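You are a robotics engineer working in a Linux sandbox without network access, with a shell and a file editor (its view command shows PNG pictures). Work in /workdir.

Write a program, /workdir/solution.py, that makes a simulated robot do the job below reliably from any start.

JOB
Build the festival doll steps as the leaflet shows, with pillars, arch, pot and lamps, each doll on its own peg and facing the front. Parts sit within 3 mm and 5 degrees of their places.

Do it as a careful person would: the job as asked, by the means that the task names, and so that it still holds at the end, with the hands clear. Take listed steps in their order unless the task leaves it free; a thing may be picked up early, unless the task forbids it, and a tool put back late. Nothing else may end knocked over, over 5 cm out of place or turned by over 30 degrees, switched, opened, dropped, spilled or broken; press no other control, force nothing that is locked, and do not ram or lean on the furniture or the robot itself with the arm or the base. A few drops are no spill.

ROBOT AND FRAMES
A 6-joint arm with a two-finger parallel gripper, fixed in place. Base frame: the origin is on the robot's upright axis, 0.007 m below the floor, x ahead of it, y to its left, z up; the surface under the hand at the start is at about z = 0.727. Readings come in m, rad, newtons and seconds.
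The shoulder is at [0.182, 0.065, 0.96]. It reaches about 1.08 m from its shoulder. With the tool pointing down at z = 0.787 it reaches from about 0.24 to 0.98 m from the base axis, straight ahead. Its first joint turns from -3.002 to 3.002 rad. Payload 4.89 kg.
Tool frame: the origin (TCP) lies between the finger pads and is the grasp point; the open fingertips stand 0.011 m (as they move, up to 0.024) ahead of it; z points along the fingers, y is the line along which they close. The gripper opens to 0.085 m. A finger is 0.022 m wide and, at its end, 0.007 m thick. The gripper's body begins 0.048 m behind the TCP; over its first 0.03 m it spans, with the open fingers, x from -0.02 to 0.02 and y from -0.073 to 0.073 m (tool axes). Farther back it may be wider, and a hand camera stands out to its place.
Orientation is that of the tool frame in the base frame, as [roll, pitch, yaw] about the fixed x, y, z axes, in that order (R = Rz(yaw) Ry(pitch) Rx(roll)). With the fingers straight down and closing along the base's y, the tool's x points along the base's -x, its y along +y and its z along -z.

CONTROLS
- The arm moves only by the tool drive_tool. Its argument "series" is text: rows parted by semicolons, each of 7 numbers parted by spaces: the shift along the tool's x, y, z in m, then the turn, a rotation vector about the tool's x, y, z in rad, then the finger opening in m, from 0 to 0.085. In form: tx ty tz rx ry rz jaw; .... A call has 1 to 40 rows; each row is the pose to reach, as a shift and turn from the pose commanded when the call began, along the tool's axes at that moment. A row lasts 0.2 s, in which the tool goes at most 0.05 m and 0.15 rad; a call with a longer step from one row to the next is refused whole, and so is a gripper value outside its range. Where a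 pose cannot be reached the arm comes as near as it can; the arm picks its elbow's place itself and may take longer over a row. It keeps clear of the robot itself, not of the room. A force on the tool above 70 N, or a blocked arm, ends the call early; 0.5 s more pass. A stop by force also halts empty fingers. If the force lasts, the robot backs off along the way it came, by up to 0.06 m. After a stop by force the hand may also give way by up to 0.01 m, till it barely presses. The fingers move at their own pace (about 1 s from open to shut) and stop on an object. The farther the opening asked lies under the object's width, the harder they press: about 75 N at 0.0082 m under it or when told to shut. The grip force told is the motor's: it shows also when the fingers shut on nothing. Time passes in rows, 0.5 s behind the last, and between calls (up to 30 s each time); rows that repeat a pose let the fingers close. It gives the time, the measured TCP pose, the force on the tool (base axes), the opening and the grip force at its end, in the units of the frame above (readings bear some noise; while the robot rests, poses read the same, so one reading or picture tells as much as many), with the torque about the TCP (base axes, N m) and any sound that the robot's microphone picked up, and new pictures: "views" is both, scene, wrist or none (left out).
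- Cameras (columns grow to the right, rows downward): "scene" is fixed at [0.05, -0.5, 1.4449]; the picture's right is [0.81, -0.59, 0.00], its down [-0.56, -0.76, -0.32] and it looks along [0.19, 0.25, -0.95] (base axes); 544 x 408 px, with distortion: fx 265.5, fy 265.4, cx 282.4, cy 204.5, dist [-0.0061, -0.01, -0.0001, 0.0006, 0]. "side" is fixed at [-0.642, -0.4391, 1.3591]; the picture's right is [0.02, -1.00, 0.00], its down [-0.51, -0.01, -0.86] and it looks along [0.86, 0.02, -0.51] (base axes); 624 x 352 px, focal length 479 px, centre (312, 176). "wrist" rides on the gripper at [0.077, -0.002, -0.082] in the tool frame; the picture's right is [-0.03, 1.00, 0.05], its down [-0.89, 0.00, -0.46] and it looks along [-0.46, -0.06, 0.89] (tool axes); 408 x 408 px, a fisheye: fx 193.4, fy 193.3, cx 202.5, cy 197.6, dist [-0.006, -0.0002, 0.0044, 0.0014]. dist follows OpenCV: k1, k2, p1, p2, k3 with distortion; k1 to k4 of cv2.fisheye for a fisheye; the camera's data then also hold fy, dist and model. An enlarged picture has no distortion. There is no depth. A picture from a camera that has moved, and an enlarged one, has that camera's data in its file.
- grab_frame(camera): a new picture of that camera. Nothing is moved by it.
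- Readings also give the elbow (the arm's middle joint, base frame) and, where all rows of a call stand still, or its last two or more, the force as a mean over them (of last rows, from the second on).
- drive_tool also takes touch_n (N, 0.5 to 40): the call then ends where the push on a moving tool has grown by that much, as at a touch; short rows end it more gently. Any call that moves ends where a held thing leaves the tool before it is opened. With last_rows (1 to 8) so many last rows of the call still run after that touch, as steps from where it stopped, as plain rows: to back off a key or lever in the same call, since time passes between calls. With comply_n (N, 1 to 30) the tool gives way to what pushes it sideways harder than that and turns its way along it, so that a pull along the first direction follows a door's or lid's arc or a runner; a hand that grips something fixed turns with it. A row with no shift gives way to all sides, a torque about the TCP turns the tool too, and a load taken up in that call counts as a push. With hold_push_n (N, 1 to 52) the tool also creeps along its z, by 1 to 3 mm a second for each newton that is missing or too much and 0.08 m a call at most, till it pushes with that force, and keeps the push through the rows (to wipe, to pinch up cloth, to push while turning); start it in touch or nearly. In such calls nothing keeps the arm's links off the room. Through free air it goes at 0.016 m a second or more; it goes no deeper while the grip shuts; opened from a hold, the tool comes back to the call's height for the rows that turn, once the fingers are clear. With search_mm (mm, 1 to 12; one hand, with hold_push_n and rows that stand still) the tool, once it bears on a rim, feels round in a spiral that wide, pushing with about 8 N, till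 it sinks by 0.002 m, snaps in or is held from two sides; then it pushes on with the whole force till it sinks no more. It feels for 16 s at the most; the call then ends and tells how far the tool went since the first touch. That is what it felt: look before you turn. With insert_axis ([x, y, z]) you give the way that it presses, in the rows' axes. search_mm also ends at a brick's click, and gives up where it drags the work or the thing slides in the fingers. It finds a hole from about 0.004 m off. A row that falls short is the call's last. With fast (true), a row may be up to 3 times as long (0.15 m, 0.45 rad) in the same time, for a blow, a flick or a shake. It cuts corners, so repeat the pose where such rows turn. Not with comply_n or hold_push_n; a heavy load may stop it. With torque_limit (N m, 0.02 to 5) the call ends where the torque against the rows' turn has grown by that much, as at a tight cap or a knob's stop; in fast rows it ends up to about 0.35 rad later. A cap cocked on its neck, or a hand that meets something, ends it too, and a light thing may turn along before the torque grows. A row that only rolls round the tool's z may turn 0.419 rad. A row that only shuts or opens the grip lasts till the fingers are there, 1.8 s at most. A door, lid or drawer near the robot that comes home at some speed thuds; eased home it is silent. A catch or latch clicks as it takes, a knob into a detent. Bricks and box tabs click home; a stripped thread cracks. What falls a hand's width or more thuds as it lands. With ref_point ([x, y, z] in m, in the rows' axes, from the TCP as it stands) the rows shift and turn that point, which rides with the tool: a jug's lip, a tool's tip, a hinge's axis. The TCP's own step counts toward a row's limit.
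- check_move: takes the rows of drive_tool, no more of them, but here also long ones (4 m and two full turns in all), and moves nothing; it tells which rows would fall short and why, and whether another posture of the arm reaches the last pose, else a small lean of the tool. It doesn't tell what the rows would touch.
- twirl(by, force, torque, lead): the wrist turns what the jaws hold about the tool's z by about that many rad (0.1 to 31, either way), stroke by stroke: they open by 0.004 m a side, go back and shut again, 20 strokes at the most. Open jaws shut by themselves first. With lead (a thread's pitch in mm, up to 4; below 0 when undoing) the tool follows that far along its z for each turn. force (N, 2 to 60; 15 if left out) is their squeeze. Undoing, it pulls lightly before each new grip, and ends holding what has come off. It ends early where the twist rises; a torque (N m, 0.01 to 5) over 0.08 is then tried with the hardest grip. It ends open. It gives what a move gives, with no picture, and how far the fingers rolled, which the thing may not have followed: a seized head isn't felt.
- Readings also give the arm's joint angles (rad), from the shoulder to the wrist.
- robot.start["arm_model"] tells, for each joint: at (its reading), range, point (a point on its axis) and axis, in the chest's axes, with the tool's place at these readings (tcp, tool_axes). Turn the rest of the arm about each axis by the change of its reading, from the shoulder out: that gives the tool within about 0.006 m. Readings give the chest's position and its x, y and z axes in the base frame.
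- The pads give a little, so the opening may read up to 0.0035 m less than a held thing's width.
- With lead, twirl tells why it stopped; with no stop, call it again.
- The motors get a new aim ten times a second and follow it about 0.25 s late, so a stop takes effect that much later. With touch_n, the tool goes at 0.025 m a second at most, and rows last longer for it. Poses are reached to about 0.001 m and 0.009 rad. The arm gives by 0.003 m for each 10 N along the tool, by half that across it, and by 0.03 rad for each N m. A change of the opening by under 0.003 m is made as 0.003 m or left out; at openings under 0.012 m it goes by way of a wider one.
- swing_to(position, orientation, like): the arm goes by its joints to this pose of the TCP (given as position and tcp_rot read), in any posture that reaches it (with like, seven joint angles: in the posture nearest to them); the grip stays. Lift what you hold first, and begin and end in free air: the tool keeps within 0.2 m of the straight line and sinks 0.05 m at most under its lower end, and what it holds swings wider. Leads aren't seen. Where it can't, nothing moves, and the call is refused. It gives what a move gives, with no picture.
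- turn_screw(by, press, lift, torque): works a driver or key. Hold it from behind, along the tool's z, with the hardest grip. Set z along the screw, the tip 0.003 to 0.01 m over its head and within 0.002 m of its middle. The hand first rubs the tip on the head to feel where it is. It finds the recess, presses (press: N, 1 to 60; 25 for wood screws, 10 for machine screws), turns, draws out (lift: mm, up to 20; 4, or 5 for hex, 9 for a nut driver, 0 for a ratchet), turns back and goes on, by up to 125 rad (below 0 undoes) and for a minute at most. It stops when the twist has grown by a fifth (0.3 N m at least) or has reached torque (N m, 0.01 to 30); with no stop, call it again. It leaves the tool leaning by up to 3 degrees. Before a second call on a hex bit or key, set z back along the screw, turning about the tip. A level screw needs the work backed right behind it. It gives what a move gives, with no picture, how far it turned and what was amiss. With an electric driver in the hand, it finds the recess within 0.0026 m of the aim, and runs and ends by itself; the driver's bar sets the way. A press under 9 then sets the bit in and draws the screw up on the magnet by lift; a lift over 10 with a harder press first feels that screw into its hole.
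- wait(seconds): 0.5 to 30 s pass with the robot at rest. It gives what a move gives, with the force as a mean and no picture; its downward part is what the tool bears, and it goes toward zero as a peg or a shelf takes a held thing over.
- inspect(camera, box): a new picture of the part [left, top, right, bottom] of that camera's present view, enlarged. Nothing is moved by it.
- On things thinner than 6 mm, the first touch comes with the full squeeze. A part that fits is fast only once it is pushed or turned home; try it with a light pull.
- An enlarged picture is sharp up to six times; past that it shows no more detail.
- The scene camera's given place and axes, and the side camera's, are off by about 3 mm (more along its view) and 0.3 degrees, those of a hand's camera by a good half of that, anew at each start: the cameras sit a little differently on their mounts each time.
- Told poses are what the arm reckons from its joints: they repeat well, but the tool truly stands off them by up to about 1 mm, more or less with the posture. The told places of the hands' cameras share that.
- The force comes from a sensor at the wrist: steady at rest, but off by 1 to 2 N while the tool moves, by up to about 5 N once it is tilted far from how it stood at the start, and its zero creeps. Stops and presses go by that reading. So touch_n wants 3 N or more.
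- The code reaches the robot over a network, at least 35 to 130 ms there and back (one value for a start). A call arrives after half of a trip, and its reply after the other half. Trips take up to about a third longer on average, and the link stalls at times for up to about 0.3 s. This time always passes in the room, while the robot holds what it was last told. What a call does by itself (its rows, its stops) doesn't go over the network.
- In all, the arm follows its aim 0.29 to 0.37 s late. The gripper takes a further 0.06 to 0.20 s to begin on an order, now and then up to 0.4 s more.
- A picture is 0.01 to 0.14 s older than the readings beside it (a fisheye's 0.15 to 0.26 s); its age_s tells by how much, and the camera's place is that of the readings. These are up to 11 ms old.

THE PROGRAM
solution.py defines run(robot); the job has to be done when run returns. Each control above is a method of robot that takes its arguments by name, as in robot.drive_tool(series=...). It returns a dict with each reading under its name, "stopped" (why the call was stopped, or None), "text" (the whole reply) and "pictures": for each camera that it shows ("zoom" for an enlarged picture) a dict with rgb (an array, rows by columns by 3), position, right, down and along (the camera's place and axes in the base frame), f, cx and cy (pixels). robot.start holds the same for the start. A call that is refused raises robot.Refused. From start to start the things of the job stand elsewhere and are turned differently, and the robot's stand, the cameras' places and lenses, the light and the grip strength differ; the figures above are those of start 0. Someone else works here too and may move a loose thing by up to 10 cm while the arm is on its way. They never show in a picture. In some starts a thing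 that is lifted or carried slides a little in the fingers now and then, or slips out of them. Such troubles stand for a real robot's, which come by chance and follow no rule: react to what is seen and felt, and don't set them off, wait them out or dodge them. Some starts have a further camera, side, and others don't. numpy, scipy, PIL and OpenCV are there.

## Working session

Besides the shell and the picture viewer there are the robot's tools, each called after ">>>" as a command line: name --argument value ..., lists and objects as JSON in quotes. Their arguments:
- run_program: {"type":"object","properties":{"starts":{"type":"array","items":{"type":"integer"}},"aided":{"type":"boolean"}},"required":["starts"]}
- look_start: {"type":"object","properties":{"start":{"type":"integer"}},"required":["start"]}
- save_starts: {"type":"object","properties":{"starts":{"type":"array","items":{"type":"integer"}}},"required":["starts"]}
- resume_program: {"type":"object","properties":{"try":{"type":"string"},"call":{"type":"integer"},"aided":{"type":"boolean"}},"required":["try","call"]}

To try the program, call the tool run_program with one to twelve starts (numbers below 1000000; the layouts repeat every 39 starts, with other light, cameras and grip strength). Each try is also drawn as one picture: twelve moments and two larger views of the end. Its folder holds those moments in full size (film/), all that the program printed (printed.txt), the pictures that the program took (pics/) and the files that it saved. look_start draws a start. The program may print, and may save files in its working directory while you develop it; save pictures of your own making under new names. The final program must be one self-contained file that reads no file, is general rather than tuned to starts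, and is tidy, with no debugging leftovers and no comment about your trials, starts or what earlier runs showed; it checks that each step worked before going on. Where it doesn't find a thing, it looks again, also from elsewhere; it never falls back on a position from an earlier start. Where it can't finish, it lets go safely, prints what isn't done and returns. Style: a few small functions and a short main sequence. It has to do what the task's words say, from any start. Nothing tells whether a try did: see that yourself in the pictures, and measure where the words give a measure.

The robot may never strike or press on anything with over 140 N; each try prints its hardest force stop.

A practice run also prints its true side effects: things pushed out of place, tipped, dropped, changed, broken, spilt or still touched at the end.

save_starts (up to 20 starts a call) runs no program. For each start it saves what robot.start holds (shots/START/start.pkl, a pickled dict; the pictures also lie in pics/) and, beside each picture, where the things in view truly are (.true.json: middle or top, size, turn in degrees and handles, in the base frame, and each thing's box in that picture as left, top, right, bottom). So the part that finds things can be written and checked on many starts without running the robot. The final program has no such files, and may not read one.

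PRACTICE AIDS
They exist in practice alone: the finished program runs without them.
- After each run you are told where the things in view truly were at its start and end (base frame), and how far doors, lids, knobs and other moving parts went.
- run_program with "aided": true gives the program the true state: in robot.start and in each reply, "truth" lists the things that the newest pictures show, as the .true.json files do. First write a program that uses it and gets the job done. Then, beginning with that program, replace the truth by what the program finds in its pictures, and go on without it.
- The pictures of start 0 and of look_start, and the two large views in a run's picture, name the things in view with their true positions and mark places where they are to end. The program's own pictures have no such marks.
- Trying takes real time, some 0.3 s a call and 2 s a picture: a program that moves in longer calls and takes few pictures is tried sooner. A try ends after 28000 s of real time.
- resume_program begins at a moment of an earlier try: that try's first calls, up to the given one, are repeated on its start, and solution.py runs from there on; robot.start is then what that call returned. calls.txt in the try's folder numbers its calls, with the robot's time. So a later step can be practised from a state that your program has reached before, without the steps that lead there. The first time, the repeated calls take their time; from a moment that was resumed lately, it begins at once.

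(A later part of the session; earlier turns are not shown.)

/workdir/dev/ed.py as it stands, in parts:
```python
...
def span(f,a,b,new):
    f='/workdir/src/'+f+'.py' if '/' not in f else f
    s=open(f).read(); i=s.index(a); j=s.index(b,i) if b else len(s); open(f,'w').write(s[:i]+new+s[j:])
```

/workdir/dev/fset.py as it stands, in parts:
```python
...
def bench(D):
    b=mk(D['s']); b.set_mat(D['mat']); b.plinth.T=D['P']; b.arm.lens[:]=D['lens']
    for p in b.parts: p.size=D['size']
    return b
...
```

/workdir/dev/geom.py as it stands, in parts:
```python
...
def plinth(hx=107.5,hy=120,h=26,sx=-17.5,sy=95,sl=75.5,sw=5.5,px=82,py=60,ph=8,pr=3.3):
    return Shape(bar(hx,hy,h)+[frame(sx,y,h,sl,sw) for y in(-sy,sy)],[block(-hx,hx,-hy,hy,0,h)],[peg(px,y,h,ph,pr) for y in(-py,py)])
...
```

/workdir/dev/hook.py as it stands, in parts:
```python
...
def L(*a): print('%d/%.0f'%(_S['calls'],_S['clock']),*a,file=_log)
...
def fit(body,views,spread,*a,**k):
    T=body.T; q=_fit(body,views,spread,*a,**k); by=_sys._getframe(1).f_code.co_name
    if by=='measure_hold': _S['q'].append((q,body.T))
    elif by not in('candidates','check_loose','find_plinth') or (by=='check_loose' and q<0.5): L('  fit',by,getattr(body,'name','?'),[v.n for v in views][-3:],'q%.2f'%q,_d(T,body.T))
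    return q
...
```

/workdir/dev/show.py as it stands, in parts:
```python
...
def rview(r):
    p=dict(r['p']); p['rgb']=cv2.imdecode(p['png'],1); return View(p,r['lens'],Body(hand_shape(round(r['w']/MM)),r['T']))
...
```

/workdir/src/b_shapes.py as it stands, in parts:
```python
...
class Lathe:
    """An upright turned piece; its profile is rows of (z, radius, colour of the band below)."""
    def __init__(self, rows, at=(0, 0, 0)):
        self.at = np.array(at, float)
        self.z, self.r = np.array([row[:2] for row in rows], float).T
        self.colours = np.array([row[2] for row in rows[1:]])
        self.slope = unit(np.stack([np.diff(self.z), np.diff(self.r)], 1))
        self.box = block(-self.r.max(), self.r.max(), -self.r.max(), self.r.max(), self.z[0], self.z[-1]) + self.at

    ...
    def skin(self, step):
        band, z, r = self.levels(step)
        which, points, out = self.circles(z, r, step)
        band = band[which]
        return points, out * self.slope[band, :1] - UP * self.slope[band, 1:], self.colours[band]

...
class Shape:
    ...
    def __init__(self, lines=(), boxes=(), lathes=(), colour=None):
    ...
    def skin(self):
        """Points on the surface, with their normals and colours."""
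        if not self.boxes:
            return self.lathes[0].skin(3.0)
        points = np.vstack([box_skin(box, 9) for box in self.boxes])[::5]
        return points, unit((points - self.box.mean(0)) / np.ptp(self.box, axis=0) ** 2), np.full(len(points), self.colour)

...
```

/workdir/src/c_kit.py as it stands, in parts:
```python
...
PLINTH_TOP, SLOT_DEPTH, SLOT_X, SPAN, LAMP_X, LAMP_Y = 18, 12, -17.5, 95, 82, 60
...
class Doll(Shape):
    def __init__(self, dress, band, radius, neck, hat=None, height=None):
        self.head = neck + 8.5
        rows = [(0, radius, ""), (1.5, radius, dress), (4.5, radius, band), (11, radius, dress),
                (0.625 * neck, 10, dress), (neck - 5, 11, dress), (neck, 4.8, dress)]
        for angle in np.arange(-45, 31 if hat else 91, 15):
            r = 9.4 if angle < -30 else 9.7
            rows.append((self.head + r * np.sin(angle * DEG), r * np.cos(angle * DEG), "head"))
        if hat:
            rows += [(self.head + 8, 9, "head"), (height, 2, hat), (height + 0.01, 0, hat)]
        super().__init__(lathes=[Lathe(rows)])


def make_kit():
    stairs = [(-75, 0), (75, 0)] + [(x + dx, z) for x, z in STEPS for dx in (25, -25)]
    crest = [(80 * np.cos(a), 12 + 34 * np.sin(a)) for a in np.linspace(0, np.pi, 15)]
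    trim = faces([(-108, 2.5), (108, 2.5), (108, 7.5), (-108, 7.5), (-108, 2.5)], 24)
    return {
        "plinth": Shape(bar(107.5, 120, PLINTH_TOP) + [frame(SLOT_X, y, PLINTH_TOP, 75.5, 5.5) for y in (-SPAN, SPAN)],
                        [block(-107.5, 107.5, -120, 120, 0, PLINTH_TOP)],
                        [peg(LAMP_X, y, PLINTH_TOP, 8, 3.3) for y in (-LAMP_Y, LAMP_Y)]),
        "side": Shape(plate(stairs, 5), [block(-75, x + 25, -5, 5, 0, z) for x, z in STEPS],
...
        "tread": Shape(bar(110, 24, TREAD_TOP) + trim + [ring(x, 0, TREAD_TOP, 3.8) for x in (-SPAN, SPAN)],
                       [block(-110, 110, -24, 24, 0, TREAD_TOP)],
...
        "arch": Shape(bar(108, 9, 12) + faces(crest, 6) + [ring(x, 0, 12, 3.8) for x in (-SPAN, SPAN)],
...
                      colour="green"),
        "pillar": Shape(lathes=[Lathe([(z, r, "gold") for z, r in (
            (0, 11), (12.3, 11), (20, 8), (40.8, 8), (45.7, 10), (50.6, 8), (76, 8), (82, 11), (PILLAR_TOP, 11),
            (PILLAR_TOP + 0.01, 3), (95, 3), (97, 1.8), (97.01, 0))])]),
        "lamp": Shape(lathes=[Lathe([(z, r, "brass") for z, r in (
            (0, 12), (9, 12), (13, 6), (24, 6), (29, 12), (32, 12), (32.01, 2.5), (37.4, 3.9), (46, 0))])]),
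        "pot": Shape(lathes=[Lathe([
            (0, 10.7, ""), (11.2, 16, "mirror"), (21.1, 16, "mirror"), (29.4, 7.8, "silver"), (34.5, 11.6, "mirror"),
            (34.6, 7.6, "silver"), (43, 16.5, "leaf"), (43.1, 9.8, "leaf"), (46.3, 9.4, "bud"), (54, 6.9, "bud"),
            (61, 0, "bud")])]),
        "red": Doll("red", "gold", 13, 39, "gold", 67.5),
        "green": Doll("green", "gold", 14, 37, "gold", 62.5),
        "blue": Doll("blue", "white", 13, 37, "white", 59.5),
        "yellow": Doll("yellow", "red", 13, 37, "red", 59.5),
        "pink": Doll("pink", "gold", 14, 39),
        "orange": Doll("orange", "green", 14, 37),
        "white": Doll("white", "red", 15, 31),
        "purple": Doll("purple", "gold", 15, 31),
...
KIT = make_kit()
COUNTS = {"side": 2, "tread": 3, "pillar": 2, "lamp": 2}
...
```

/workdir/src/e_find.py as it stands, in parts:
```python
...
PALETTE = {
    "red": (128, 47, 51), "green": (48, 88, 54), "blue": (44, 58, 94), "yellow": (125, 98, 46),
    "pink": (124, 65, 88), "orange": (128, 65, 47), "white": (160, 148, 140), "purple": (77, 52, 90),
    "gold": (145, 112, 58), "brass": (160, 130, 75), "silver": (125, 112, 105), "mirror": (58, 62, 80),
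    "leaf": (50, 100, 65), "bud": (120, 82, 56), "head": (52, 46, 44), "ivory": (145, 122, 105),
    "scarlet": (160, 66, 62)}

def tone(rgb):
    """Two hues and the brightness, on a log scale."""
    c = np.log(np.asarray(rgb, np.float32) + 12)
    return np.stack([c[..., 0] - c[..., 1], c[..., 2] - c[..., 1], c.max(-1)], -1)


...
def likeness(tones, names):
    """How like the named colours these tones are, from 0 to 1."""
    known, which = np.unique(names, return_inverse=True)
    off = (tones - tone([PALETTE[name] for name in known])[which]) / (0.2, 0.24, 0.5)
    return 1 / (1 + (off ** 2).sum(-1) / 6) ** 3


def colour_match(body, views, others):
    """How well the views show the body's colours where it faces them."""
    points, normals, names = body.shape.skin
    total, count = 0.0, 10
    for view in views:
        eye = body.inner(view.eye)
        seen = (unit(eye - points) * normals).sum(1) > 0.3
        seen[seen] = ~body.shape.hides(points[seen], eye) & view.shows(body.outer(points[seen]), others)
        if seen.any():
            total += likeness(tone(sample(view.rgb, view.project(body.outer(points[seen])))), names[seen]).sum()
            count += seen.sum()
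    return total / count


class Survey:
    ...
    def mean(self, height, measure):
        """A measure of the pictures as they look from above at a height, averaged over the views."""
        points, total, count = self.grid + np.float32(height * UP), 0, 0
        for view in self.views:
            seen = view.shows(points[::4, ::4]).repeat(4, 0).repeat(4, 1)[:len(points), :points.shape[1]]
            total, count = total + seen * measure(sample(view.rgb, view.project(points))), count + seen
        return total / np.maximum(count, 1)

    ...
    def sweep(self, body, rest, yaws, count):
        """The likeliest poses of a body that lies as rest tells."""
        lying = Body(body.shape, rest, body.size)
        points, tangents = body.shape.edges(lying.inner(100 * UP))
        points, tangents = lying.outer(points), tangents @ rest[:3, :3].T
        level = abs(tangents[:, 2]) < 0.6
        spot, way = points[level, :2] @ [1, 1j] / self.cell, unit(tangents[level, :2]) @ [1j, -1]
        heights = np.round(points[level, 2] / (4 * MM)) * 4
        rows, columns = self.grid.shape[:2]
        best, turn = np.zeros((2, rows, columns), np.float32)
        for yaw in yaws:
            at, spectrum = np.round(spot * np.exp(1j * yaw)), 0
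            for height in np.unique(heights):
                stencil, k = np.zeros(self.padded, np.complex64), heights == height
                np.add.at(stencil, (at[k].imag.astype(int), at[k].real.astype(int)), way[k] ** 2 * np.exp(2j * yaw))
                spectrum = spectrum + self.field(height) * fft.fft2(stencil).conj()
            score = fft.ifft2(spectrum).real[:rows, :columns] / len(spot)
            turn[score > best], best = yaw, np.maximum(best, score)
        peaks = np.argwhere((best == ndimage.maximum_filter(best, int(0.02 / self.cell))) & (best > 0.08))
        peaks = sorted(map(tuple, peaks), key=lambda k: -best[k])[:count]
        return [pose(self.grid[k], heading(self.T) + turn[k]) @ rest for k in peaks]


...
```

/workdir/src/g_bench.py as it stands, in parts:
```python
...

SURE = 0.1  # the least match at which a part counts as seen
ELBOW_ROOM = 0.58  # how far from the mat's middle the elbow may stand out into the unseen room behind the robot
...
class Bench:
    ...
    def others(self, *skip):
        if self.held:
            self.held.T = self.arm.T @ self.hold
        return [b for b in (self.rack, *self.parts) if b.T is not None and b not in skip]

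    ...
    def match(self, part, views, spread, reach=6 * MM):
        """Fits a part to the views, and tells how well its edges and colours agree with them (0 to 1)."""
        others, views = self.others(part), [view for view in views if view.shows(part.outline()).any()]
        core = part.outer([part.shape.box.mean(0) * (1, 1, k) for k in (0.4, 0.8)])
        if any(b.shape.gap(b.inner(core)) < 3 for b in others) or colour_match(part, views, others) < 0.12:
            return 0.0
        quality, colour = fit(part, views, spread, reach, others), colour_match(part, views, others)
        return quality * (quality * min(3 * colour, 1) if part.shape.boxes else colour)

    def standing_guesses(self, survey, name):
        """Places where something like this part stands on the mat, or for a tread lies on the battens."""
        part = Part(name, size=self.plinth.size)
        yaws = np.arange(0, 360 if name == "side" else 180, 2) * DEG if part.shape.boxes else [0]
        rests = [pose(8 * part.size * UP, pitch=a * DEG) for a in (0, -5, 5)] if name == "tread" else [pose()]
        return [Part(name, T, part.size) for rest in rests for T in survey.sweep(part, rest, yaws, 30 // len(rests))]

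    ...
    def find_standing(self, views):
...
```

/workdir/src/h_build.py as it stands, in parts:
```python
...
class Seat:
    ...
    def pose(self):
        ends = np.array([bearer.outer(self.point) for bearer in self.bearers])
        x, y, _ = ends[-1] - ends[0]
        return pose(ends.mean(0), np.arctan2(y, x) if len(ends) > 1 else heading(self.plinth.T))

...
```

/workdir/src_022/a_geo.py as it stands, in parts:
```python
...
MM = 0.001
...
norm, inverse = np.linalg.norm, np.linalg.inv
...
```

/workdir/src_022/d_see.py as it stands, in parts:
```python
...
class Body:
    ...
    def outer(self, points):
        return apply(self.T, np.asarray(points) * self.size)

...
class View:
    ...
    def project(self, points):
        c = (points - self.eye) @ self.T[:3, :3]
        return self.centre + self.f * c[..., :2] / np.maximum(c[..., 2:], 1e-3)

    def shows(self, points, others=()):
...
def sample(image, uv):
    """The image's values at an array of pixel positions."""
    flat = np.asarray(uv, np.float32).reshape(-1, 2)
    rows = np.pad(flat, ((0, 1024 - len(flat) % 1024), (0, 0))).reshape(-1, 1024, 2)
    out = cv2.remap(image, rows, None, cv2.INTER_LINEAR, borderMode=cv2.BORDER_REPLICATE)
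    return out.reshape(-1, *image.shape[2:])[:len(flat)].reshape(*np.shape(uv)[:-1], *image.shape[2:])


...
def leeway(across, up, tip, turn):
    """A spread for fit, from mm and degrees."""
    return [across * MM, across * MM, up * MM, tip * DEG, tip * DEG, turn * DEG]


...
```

View /workdir/v/a.png

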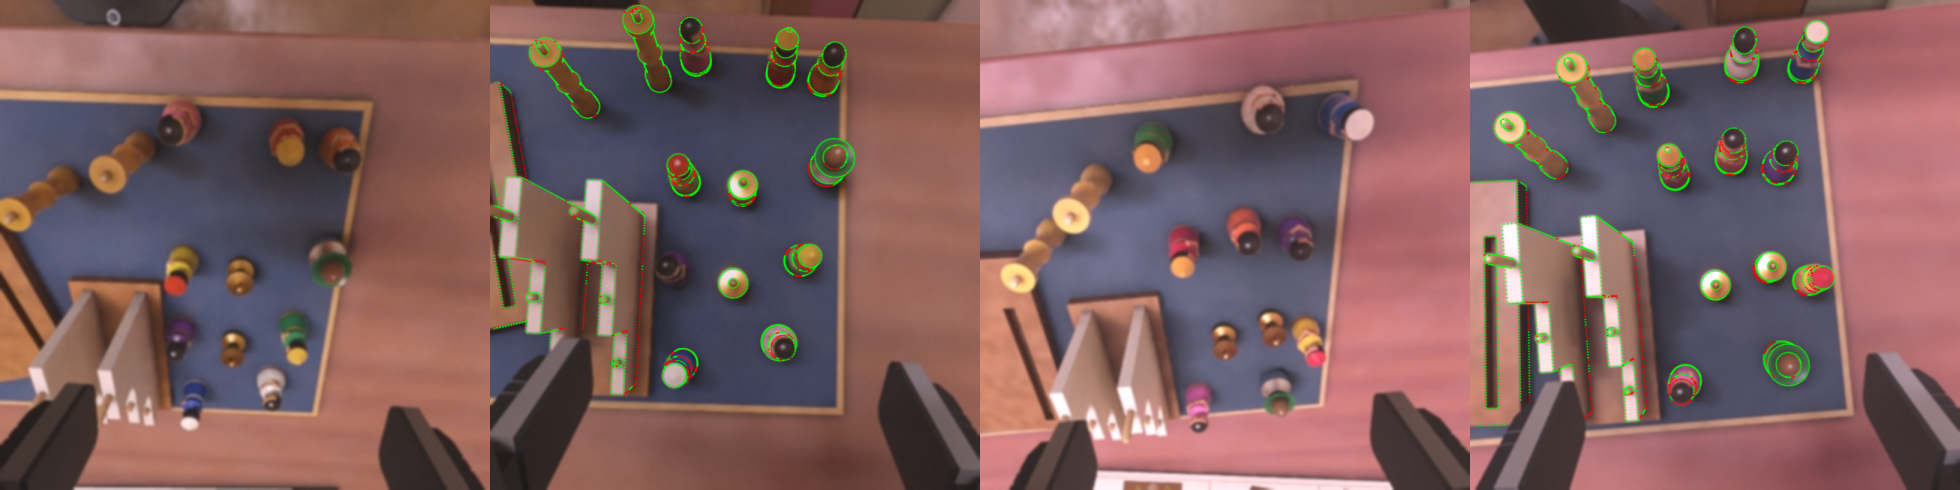

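```bash
cd /workdir && cat > /tmp/e3.py <<'E'
from dev.ed import *
sub('c_kit','super().__init__(lathes=[Lathe(rows)])','super().__init__(lathes=[Lathe(rows)], colour=dress)')
sub('c_kit','(97, 1.8), (97.01, 0))])]),','(97, 1.8), (97.01, 0))])], colour="gold"),')
sub('c_kit','(37.4, 3.9), (46, 0))])]),','(37.4, 3.9), (46, 0))])], colour="brass"),')
sub('c_kit','(61, 0, "bud")])]),','(61, 0, "bud")])], colour="silver"),')
sub('c_kit','for y in (-LAMP_Y, LAMP_Y)]),','for y in (-LAMP_Y, LAMP_Y)], "wood"),')
sub('e_find','"scarlet": (160, 66, 62)}','"scarlet": (160, 66, 62), "wood": (160, 116, 85)}')
sub('e_find','''        peaks = np.argwhere((best == ndimage.maximum_filter(best, int(0.02 / self.cell))) & (best > 0.08))
''','''        colour = self.mean(lying.outer(0.4 * body.shape.box[1])[2], lambda rgb: likeness(tone(rgb), [body.shape.colour]))
        best *= ndimage.uniform_filter(colour, 7) + 0.1
        peaks = np.argwhere((best == ndimage.maximum_filter(best, int(0.02 / self.cell))) & (best > 0))
''')
sub('e_find','''    total, count = 0.0, 10
''','''    total, count = 0.0, 0
''')
sub('e_find','return total / count\n','return total / max(count, 0.5 * len(points))\n')
sub('g_bench','yaws, 30 // len(rests))]','yaws, 30 if name == "side" else 12)]')
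E
./py /tmp/e3.py && cat > dev/t11.py <<'E'
from dev.fset import *
from multiprocessing import Pool
WB=float(sys.argv[2])
def one(D):
    b=bench(D); V=[rview(r) for r in D['views'] if 'scan' in r['by']]; L=[]; m=b.match; t=time.time()
    if WB:
        pts=b.plinth.outer(b.plinth.shape.skin[0]); c=np.median(np.vstack([sample(v.rgb,v.project(pts[v.shows(pts,[b.plinth])])) for v in V]),0)
        for v in V: v.rgb*=(np.float32(PALETTE['wood'])/c)**WB
    def match(p,*a):
        s=m(p,*a); L.append((p,s,len(a)>2)); return s
    b.match=match; b.find_standing(V); t=time.time()-t
    qc=lambda p:(p.name,fit(p,V,leeway(1,1,0,1),3*MM,b.others(p)),colour_match(p,V,b.others(p)))
    mid=lambda p:p.outer(p.shape.box.mean(0)); P=[p for p in b.parts[1:] if p.T is not None]; C=np.array([mid(q) for q in P])
    wrong=[p.name for p in P if len(D['ref'].get(p.name,[]))==COUNTS.get(p.name,1) and min(norm(mid(p)-x) for x in D['ref'][p.name])>.005]
    return D['run'],[qc(p) for p in P],[qc(p) for p,s,sec in L if not sec and s>.06 and norm(C-mid(p),axis=1).min()>.02 and m(p,V,leeway(4,1,0,2),3*MM)>0],wrong,[p.name for p in b.parts if p.T is None],t
if __name__=='__main__':
    S=pickle.load(open(sys.argv[1],'rb'))
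    with Pool(2) as p: O=p.map(one,S)
    print([(o[0],o[3],o[4]) for o in O if o[3] or o[4]],'%.0fs'%np.mean([o[5] for o in O]))
    for box in (0,1):
        for nm,f in (('q',lambda q,c:q),('qc',lambda q,c:q*c),('qqc',lambda q,c:q*q*c)):
            g=lambda k:sorted((round(float(f(q,c)),2),n) for o in O for n,q,c in o[k] if bool(KIT[n].boxes)==box)
            print(box,nm,'true',*['%.2f%s'%x for x in g(1)[:5]],'| false',*['%.2f%s'%x for x in g(2)[::-1][:5]])
E
export OMP_NUM_THREADS=1 OPENBLAS_NUM_THREADS=1; ./py dev/t11.py dev/fset.pkl 0.7
```

```text
[('022_start100', ['pot'], []), ('022_start111', ['tread', 'tread'], []), ('022_start64', ['tread'], []), ('022_start74', ['tread'], []), ('022_start91', ['tread', 'tread'], []), ('027_start123', ['tread'], []), ('027_start128', ['tread'], []), ('027_start132', ['tread'], []), ('027_start135', ['lamp'], []), ('027_start138', ['tread'], [])] 35s
0 q true 0.52purple 0.56purple 0.57purple 0.58purple 0.60purple | false 0.49white 0.44purple 0.43pot 0.43orange 0.42pink
0 qc true 0.22green 0.24green 0.24green 0.25green 0.25green | false 0.23white 0.20white 0.19white 0.19white 0.18lamp
0 qqc true 0.15green 0.16purple 0.17green 0.17green 0.17green | false 0.09white 0.08white 0.07white 0.06white 0.06pot
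1 q true 0.52tread 0.55tread 0.59tread 0.59tread 0.59tread | false 0.62side 0.60side 0.60side 0.59side 0.58side
1 qc true 0.15side 0.20side 0.20tread 0.21tread 0.22tread | false 0.29side 0.29side 0.29side 0.29side 0.29side
1 qqc true 0.11side 0.13tread 0.14tread 0.14tread 0.15side | false 0.16side 0.15side 0.15side 0.14side 0.14side
```

```bash
cd /workdir && export OMP_NUM_THREADS=1 OPENBLAS_NUM_THREADS=1; ./py dev/t11.py dev/fset.pkl 0
```

```text
[('022_start100', ['pot'], []), ('022_start111', ['tread', 'tread', 'tread'], []), ('022_start41', ['pot'], []), ('022_start64', ['tread'], []), ('022_start74', ['tread', 'tread'], []), ('022_start85', ['tread', 'tread'], []), ('022_start91', ['tread', 'tread'], []), ('027_start123', ['tread'], []), ('027_start125', ['tread'], []), ('027_start128', ['tread'], []), ('027_start132', ['tread', 'tread'], []), ('027_start135', ['lamp'], []), ('027_start138', ['tread'], [])] 37s
0 q true 0.27pot 0.45pot 0.53purple 0.56purple 0.57purple | false 0.52white 0.49green 0.48white 0.43pot 0.43pink
0 qc true 0.12pot 0.18pot 0.19green 0.21green 0.21green | false 0.22white 0.21white 0.20white 0.18pillar 0.18lamp
0 qqc true 0.03pot 0.08pot 0.14green 0.14green 0.14green | false 0.09white 0.07white 0.07white 0.06white 0.06white
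1 q true 0.51tread 0.52tread 0.54tread 0.55tread 0.58tread | false 0.62side 0.60side 0.60side 0.59side 0.59side
1 qc true 0.15side 0.19tread 0.20side 0.22tread 0.22tread | false 0.31side 0.30side 0.29side 0.29side 0.27side
1 qqc true 0.11side 0.11tread 0.13tread 0.13tread 0.14tread | false 0.16side 0.14side 0.13side 0.13side 0.13side
```

```bash
cd /workdir && cat > /tmp/e3.py <<'E'
from dev.ed import *
span('e_find','        colour = self.mean(lying.outer','        return [pose(self.grid[k]','''        skin, _, names = body.shape.skin
        height = lying.outer(skin[names == body.shape.colour])[:, 2].mean()
        colour = ndimage.uniform_filter(self.mean(height, lambda rgb: likeness(tone(rgb), [body.shape.colour])), 15)
        peaks = np.argwhere((best == ndimage.maximum_filter(best, int(0.02 / self.cell))) & (best > 0.05))
        peaks = sorted(map(tuple, peaks), key=lambda k: -best[k] * (colour[k] + 0.1))[:count]
''')
sub('c_kit','colour="silver"','colour="leaf"')
sub('e_find','return total / max(count, 0.5 * len(points))\n','return total / (count + 1)\n')
span('g_bench','        quality, colour = fit(part','    def standing_guesses','''        quality, colour = fit(part, views, spread, reach, others), colour_match(part, views, others)
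        shown = sum(view.shows(part.outer(part.shape.skin[0][::3]), others).mean() for view in views)
        return quality ** 2 * (min(2 * colour, 0.4) if part.shape.boxes else colour) * min(shown / 1.5, 1)

''')
sub('g_bench','SURE = 0.1 ','SURE = 0.11 ')
E
./py /tmp/e3.py; sed -i "s/qc=lambda p:(p.name,fit(p,V,leeway(1,1,0,1),3\*MM,b.others(p)),colour_match(p,V,b.others(p)))/qc=lambda p:(p.name,fit(p,V,leeway(1,1,0,1),3*MM,b.others(p)),m(p,V,leeway(1,1,0,1),3*MM))/; s/,('qc',lambda q,c:q\*c),('qqc',lambda q,c:q\*q\*c)/,('match',lambda q,c:c)/; s/s>.06 and/s>.04 and/" dev/t11.py;  export OMP_NUM_THREADS=1 OPENBLAS_NUM_THREADS=1; ./py dev/t11.py dev/fset.pkl 0
```

```text
[('022_start100', ['pot'], []), ('027_start129', ['purple'], []), ('027_start135', ['lamp'], [])] 38s
0 q true 0.56purple 0.56purple 0.57purple 0.58purple 0.58purple | false 0.48white 0.41white 0.41white 0.38white 0.36white
0 match true 0.14green 0.14green 0.14green 0.14yellow 0.17green | false 0.09white 0.07white 0.07white 0.07white 0.06white
1 q true 0.67tread 0.69tread 0.70tread 0.70tread 0.70tread | false 0.62side 0.60side 0.56tread 0.56side 0.55side
1 match true 0.18tread 0.19tread 0.19tread 0.20side 0.20tread | false 0.15side 0.14side 0.13tread 0.13side 0.12side
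```

```bash
cd /workdir && wc -l src/*.py dev/hook.py && cat mk.sh && cat src/a_geo.py src/b_shapes.py src/c_kit.py
```

```text
   68 src/a_geo.py
  155 src/b_shapes.py
   84 src/c_kit.py
  139 src/d_see.py
  136 src/e_find.py
  146 src/f_arm.py
  205 src/g_bench.py
  252 src/h_build.py
   69 dev/hook.py
 1254 total
cd /workdir; if [ "$1" = final ]; then cat src/*.py > solution.py; else cat src/*.py dev/hook.py > solution.py; fi; python3 -m py_compile solution.py
"""Builds the festival doll steps.

Every part has a model of its edges, which is fitted to pictures of the hand's camera: to find the part, to
see how it sits in the fingers, to see its seat, and to check it afterwards. Models are in mm, the rest in m.
"""
from functools import cache, cached_property

import cv2
import numpy as np
from scipy import fft, ndimage
from scipy.optimize import linear_sum_assignment
from scipy.spatial.distance import cdist
from scipy.spatial.transform import Rotation

MM = 0.001
DEG = np.pi / 180
UP = np.array([0.0, 0.0, 1.0])
norm, inverse = np.linalg.norm, np.linalg.inv


class Trouble(Exception):
    """A step did not work."""


# ---------------------------------------------------------------- poses

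def pose(at=(0, 0, 0), yaw=0.0, pitch=0.0, roll=0.0):
    T = np.eye(4)
    T[:3, :3], T[:3, 3] = Rotation.from_euler("xyz", [roll, pitch, yaw]).as_matrix(), at
    return T


def apply(T, points):
    return np.asarray(points) @ T[:3, :3].T + T[:3, 3]


def moved(T, shift=(0, 0, 0), turn=(0, 0, 0)):
    """T shifted, and turned about its own origin, both in the outer axes."""
    out = T.copy()
    out[:3, :3] = Rotation.from_rotvec(turn).as_matrix() @ T[:3, :3]
    out[:3, 3] += shift
    return out


def turn_between(A, B):
    return Rotation.from_matrix(B[:3, :3] @ A[:3, :3].T).as_rotvec()


def heading(T):
    return np.arctan2(T[1, 0], T[0, 0])


def tilt(T):
    return np.arccos(np.clip(T[2, 2], -1, 1))


def wrap(angle):
    return (angle + np.pi) % (2 * np.pi) - np.pi


def toward(yaw):
    return np.stack([np.cos(yaw), np.sin(yaw), np.zeros_like(yaw, float)], -1)


def unit(v):
    return v / (norm(v, axis=-1, keepdims=True) + 1e-12)


# ---------------------------------------------------------------- shapes

def ray_box(box, points, eye):
    """The stretch of each line from a point (0) to the eye (1) that lies in the box."""
    ends = (box[:, None] - points) / (eye - points + 1e-9)
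    return np.maximum(ends.min(0).max(1), 0), np.minimum(ends.max(0).min(1), 1)


def box_gap(box, points):
    return norm(np.maximum(np.maximum(box[0] - points, points - box[1]), 0), axis=-1)


def block(x0, x1, y0, y1, z0, z1):
    return np.sort(np.array([[x0, y0, z0], [x1, y1, z1]], float), axis=0)


def box_skin(box, step=6.0):
    axes = [np.linspace(a, b, int((b - a) / step) + 2) for a, b in box.T]
    grid = np.stack(np.meshgrid(*axes), -1).reshape(-1, 3)
    return grid[np.isclose(grid[:, None], box).any((1, 2))]


class Lathe:
    """An upright turned piece; its profile is rows of (z, radius, colour of the band below)."""

    def __init__(self, rows, at=(0, 0, 0)):
        self.at = np.array(at, float)
        self.z, self.r = np.array([row[:2] for row in rows], float).T
        self.colours = np.array([row[2] for row in rows[1:]])
        self.slope = unit(np.stack([np.diff(self.z), np.diff(self.r)], 1))
        self.box = block(-self.r.max(), self.r.max(), -self.r.max(), self.r.max(), self.z[0], self.z[-1]) + self.at

    def levels(self, step):
        """Band number, z and radius at even steps along the profile."""
        run = np.r_[0, np.cumsum(np.hypot(np.diff(self.z), np.diff(self.r)))]
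        at = np.arange(step / 2, run[-1], step)
        return np.searchsorted(run, at) - 1, np.interp(at, run, self.z), np.interp(at, run, self.r)

    def circles(self, z, r, step):
        """Points round these circles: circle number, point, outward direction."""
        counts = np.maximum(2 * np.pi * r / step, 4).astype(int) // 2 * 2
        which = np.repeat(np.arange(len(r)), counts)
        out = toward(np.concatenate([(np.arange(n) + 0.5) * 2 * np.pi / n for n in counts]))
        return which, self.at + out * r[which, None] + UP * z[which, None], out

    def skin(self, step):
        band, z, r = self.levels(step)
        which, points, out = self.circles(z, r, step)
        band = band[which]
        return points, out * self.slope[band, :1] - UP * self.slope[band, 1:], self.colours[band]

    def edges(self, eye):
        """Rims, colour borders and the two flanks as seen from the eye: points and tangents."""
        below, above = np.vstack([[0, 1], self.slope]), np.vstack([self.slope, [0, -1]])
        marked = ((below * above).sum(1) < 0.6) | np.r_[False, self.colours[1:] != self.colours[:-1], False]
        which, rims, out = self.circles(self.z, self.r, 1.5)
        faces = [((out * s[which, :1] - UP * s[which, 1:]) * (eye - rims)).sum(1) > 0 for s in (below, above)]
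        keep = ((faces[0] != faces[1]) | (marked[which] & faces[0])) & (self.r[which] > 0.5)
        points, tangents = [rims[keep]], [np.cross(UP, out[keep])]
        band, z, r = self.levels(1.3)
        to_eye, (dz, dr) = eye - self.at, self.slope[band].T
        cos = (r + dr * (to_eye[2] - z) / (dz + 1e-9)) / (norm(to_eye[:2]) + 1e-9)
        ok = abs(cos) < 0.93
        for sign in (-1, 1):
            out = toward(np.arctan2(to_eye[1], to_eye[0]) + sign * np.arccos(cos[ok]))
            points.append(self.at + out * r[ok, None] + UP * z[ok, None])
            tangents.append(out * dr[ok, None] + UP * dz[ok, None])
        return np.vstack(points), np.vstack(tangents)

    def hides(self, points, eye):
        t0, t1 = ray_box(self.box, points, eye)
        hit = t0 < t1
        t = np.linspace(t0[hit], t1[hit], 24)[..., None]
        p = points[hit] * (1 - t) + eye * t - self.at
        inside = np.hypot(p[..., 0], p[..., 1]) < np.interp(p[..., 2], self.z, self.r) - 0.2
        hit[hit] = (inside & (p[..., 2] < self.z[-1] - 0.1)).any(0)
        return hit


class Shape:
    """A rigid thing: the lines that show on it, and the boxes and turned pieces that fill it."""

    def __init__(self, lines=(), boxes=(), lathes=(), colour=None):
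        self.boxes, self.lathes, self.colour = list(boxes), list(lathes), colour
        self.solids = self.boxes + [lathe.box for lathe in self.lathes]
        self.box = np.array([np.min(self.solids, (0, 1)), np.max(self.solids, (0, 1))])
        points, tangents = [np.empty((0, 3))], [np.empty((0, 3))]
        for line in lines:
            for a, b in zip(np.array(line[:-1], float), np.array(line[1:], float)):
                n = max(1, int(norm(b - a) / 2.5))
                points.append(a + np.outer((np.arange(n) + 0.5) / n, b - a))
                tangents.append(np.tile(unit(b - a), (n, 1)))
        self.drawn = np.vstack(points), np.vstack(tangents)

    @cached_property
    def cloud(self):
        return np.vstack([box_skin(b) for b in self.boxes] + [lathe.skin(3.5)[0] for lathe in self.lathes])

    @cached_property
    def corners(self):
        return np.vstack([box_skin(b, np.inf) for b in self.solids])

    @cached_property
    def skin(self):
        """Points on the surface, with their normals and colours."""
        if not self.boxes:
            return self.lathes[0].skin(3.0)
        points = np.vstack([box_skin(box, 9) for box in self.boxes])[::5]
        return points, unit((points - self.box.mean(0)) / np.ptp(self.box, axis=0) ** 2), np.full(len(points), self.colour)

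    def gap(self, points):
        """How near the points come, counted up to 30 mm."""
        near = points[box_gap(self.box, points) < 30]
        return min(box_gap(box, near).min(initial=30) for box in self.solids)

    def hides(self, points, eye):
        hidden = np.zeros(len(points), bool)
        if np.less(*ray_box(self.box, points, eye)).any():
            for box in self.boxes:
                hidden |= np.less(*ray_box(box + [[0.05], [-0.05]], points, eye))
            for lathe in self.lathes:
                hidden |= lathe.hides(points, eye)
        return hidden

    def edges(self, eye):
        points, tangents = map(np.vstack, zip(self.drawn, *(lathe.edges(eye) for lathe in self.lathes)))
        seen = ~self.hides(points, eye)
        return points[seen], tangents[seen]


def ring(x, y, z, r, n=20):
    return (x, y, z) + r / np.cos(np.pi / n) * toward(np.linspace(0, 2 * np.pi, n + 1))


def frame(x, y, z, half_x, half_y):
    return [(x + i * half_x, y + j * half_y, z) for i, j in ((1, 1), (1, -1), (-1, -1), (-1, 1), (1, 1))]


def faces(outline, half):
    """An outline in x and z, drawn on both faces of a plate."""
    return [[(x, y, z) for x, z in outline] for y in (-half, half)]


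def plate(outline, half):
    return faces(outline + outline[:1], half) + [[(x, -half, z), (x, half, z)] for x, z in outline]


def bar(half_x, half_y, height):
    return plate([(-half_x, 0), (half_x, 0), (half_x, height), (-half_x, height)], half_y)


def peg(x, y, z, height, r):
    return Lathe([(0, r, ""), (height - 2, r, "wood"), (height, r - 1.2, "wood"), (height + 0.01, 0, "wood")], (x, y, z))


# ---------------------------------------------------------------- the kit and the hand (x is a part's front)

PLINTH_TOP, SLOT_DEPTH, SLOT_X, SPAN, LAMP_X, LAMP_Y = 18, 12, -17.5, 95, 82, 60
STEPS = ((50, 42), (0, 82), (-50, 122))
TREAD_TOP, DOLL_PITCH, PILLAR_TOP = 10, 55, 88


class Doll(Shape):
    def __init__(self, dress, band, radius, neck, hat=None, height=None):
        self.head = neck + 8.5
        rows = [(0, radius, ""), (1.5, radius, dress), (4.5, radius, band), (11, radius, dress),
                (0.625 * neck, 10, dress), (neck - 5, 11, dress), (neck, 4.8, dress)]
        for angle in np.arange(-45, 31 if hat else 91, 15):
            r = 9.4 if angle < -30 else 9.7
            rows.append((self.head + r * np.sin(angle * DEG), r * np.cos(angle * DEG), "head"))
        if hat:
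            rows += [(self.head + 8, 9, "head"), (height, 2, hat), (height + 0.01, 0, hat)]
        super().__init__(lathes=[Lathe(rows)], colour=dress)


def make_kit():
    stairs = [(-75, 0), (75, 0)] + [(x + dx, z) for x, z in STEPS for dx in (25, -25)]
    crest = [(80 * np.cos(a), 12 + 34 * np.sin(a)) for a in np.linspace(0, np.pi, 15)]
    trim = faces([(-108, 2.5), (108, 2.5), (108, 7.5), (-108, 7.5), (-108, 2.5)], 24)
    return {
        "plinth": Shape(bar(107.5, 120, PLINTH_TOP) + [frame(SLOT_X, y, PLINTH_TOP, 75.5, 5.5) for y in (-SPAN, SPAN)],
                        [block(-107.5, 107.5, -120, 120, 0, PLINTH_TOP)],
                        [peg(LAMP_X, y, PLINTH_TOP, 8, 3.3) for y in (-LAMP_Y, LAMP_Y)], "wood"),
        "side": Shape(plate(stairs, 5), [block(-75, x + 25, -5, 5, 0, z) for x, z in STEPS],
                      [peg(x, 0, z, height, 3) for (x, z), height in zip(STEPS, (9, 9, 28))], "ivory"),
        "tread": Shape(bar(110, 24, TREAD_TOP) + trim + [ring(x, 0, TREAD_TOP, 3.8) for x in (-SPAN, SPAN)],
                       [block(-110, 110, -24, 24, 0, TREAD_TOP)],
                       [peg(k * DOLL_PITCH, 0, TREAD_TOP, 8, 3.3) for k in (-1, 0, 1)], "scarlet"),
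        "arch": Shape(bar(108, 9, 12) + faces(crest, 6) + [ring(x, 0, 12, 3.8) for x in (-SPAN, SPAN)],
                      [block(-108, 108, -9, 9, 0, 12)] + [block(-x, x, -6, 6, 0, z) for x, z in crest[1:7]],
                      colour="green"),
        "pillar": Shape(lathes=[Lathe([(z, r, "gold") for z, r in (
            (0, 11), (12.3, 11), (20, 8), (40.8, 8), (45.7, 10), (50.6, 8), (76, 8), (82, 11), (PILLAR_TOP, 11),
            (PILLAR_TOP + 0.01, 3), (95, 3), (97, 1.8), (97.01, 0))])], colour="gold"),
        "lamp": Shape(lathes=[Lathe([(z, r, "brass") for z, r in (
            (0, 12), (9, 12), (13, 6), (24, 6), (29, 12), (32, 12), (32.01, 2.5), (37.4, 3.9), (46, 0))])], colour="brass"),
        "pot": Shape(lathes=[Lathe([
            (0, 10.7, ""), (11.2, 16, "mirror"), (21.1, 16, "mirror"), (29.4, 7.8, "silver"), (34.5, 11.6, "mirror"),
            (34.6, 7.6, "silver"), (43, 16.5, "leaf"), (43.1, 9.8, "leaf"), (46.3, 9.4, "bud"), (54, 6.9, "bud"),
            (61, 0, "bud")])], colour="leaf"),
        "red": Doll("red", "gold", 13, 39, "gold", 67.5),
        "green": Doll("green", "gold", 14, 37, "gold", 62.5),
        "blue": Doll("blue", "white", 13, 37, "white", 59.5),
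        "yellow": Doll("yellow", "red", 13, 37, "red", 59.5),
        "pink": Doll("pink", "gold", 14, 39),
        "orange": Doll("orange", "green", 14, 37),
        "white": Doll("white", "red", 15, 31),
        "purple": Doll("purple", "gold", 15, 31),
    }


KIT = make_kit()
COUNTS = {"side": 2, "tread": 3, "pillar": 2, "lamp": 2}
RACK = Shape(boxes=[block(-85, 85, a, b, 0, 12) for a, b in ((-44, -33), (-19, 19), (33, 44))])
LEAFLET_ROOM = Shape(boxes=[block(-250, 450, -1, 0, 0, 320)])


def fingertips(opening):
    """How far the fingertips stand ahead of the TCP at an opening, both in mm."""
    return np.sqrt(57 ** 2 - (opening / 2 - 6) ** 2) - 32.7


@cache
def hand_shape(opening, camera=False):
    half, tip = opening / 2, fingertips(opening)
    boxes = [block(-20, 20, -42, 42, -48, -100), block(-38, 38, -38, 38, -100, -210),
             block(-55, -30, -20, 20, -84, -124)]
    if camera:
        boxes += [block(56, 104, -22, 22, -76, -125), block(30, 90, -20, 20, -100, -150)]
    for s in (-1, 1):
        boxes += [block(-11, 11, s * half, s * (half + 7), tip, tip - 38),
                  block(-8, 8, s * half, s * (half + 14), tip - 6, tip - 38),
                  block(-14, 14, s * half, s * (half + 15), tip - 36, tip - 44),
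                  block(-14, 14, s * half, s * (half + 34), tip - 43, tip - 58),
                  block(-19, 19, s * min(half, 12), s * (half + 42), tip - 58, -55),
                  block(-20, 20, 0, s * 71, -52, -90)]
    return Shape(boxes=boxes)
```

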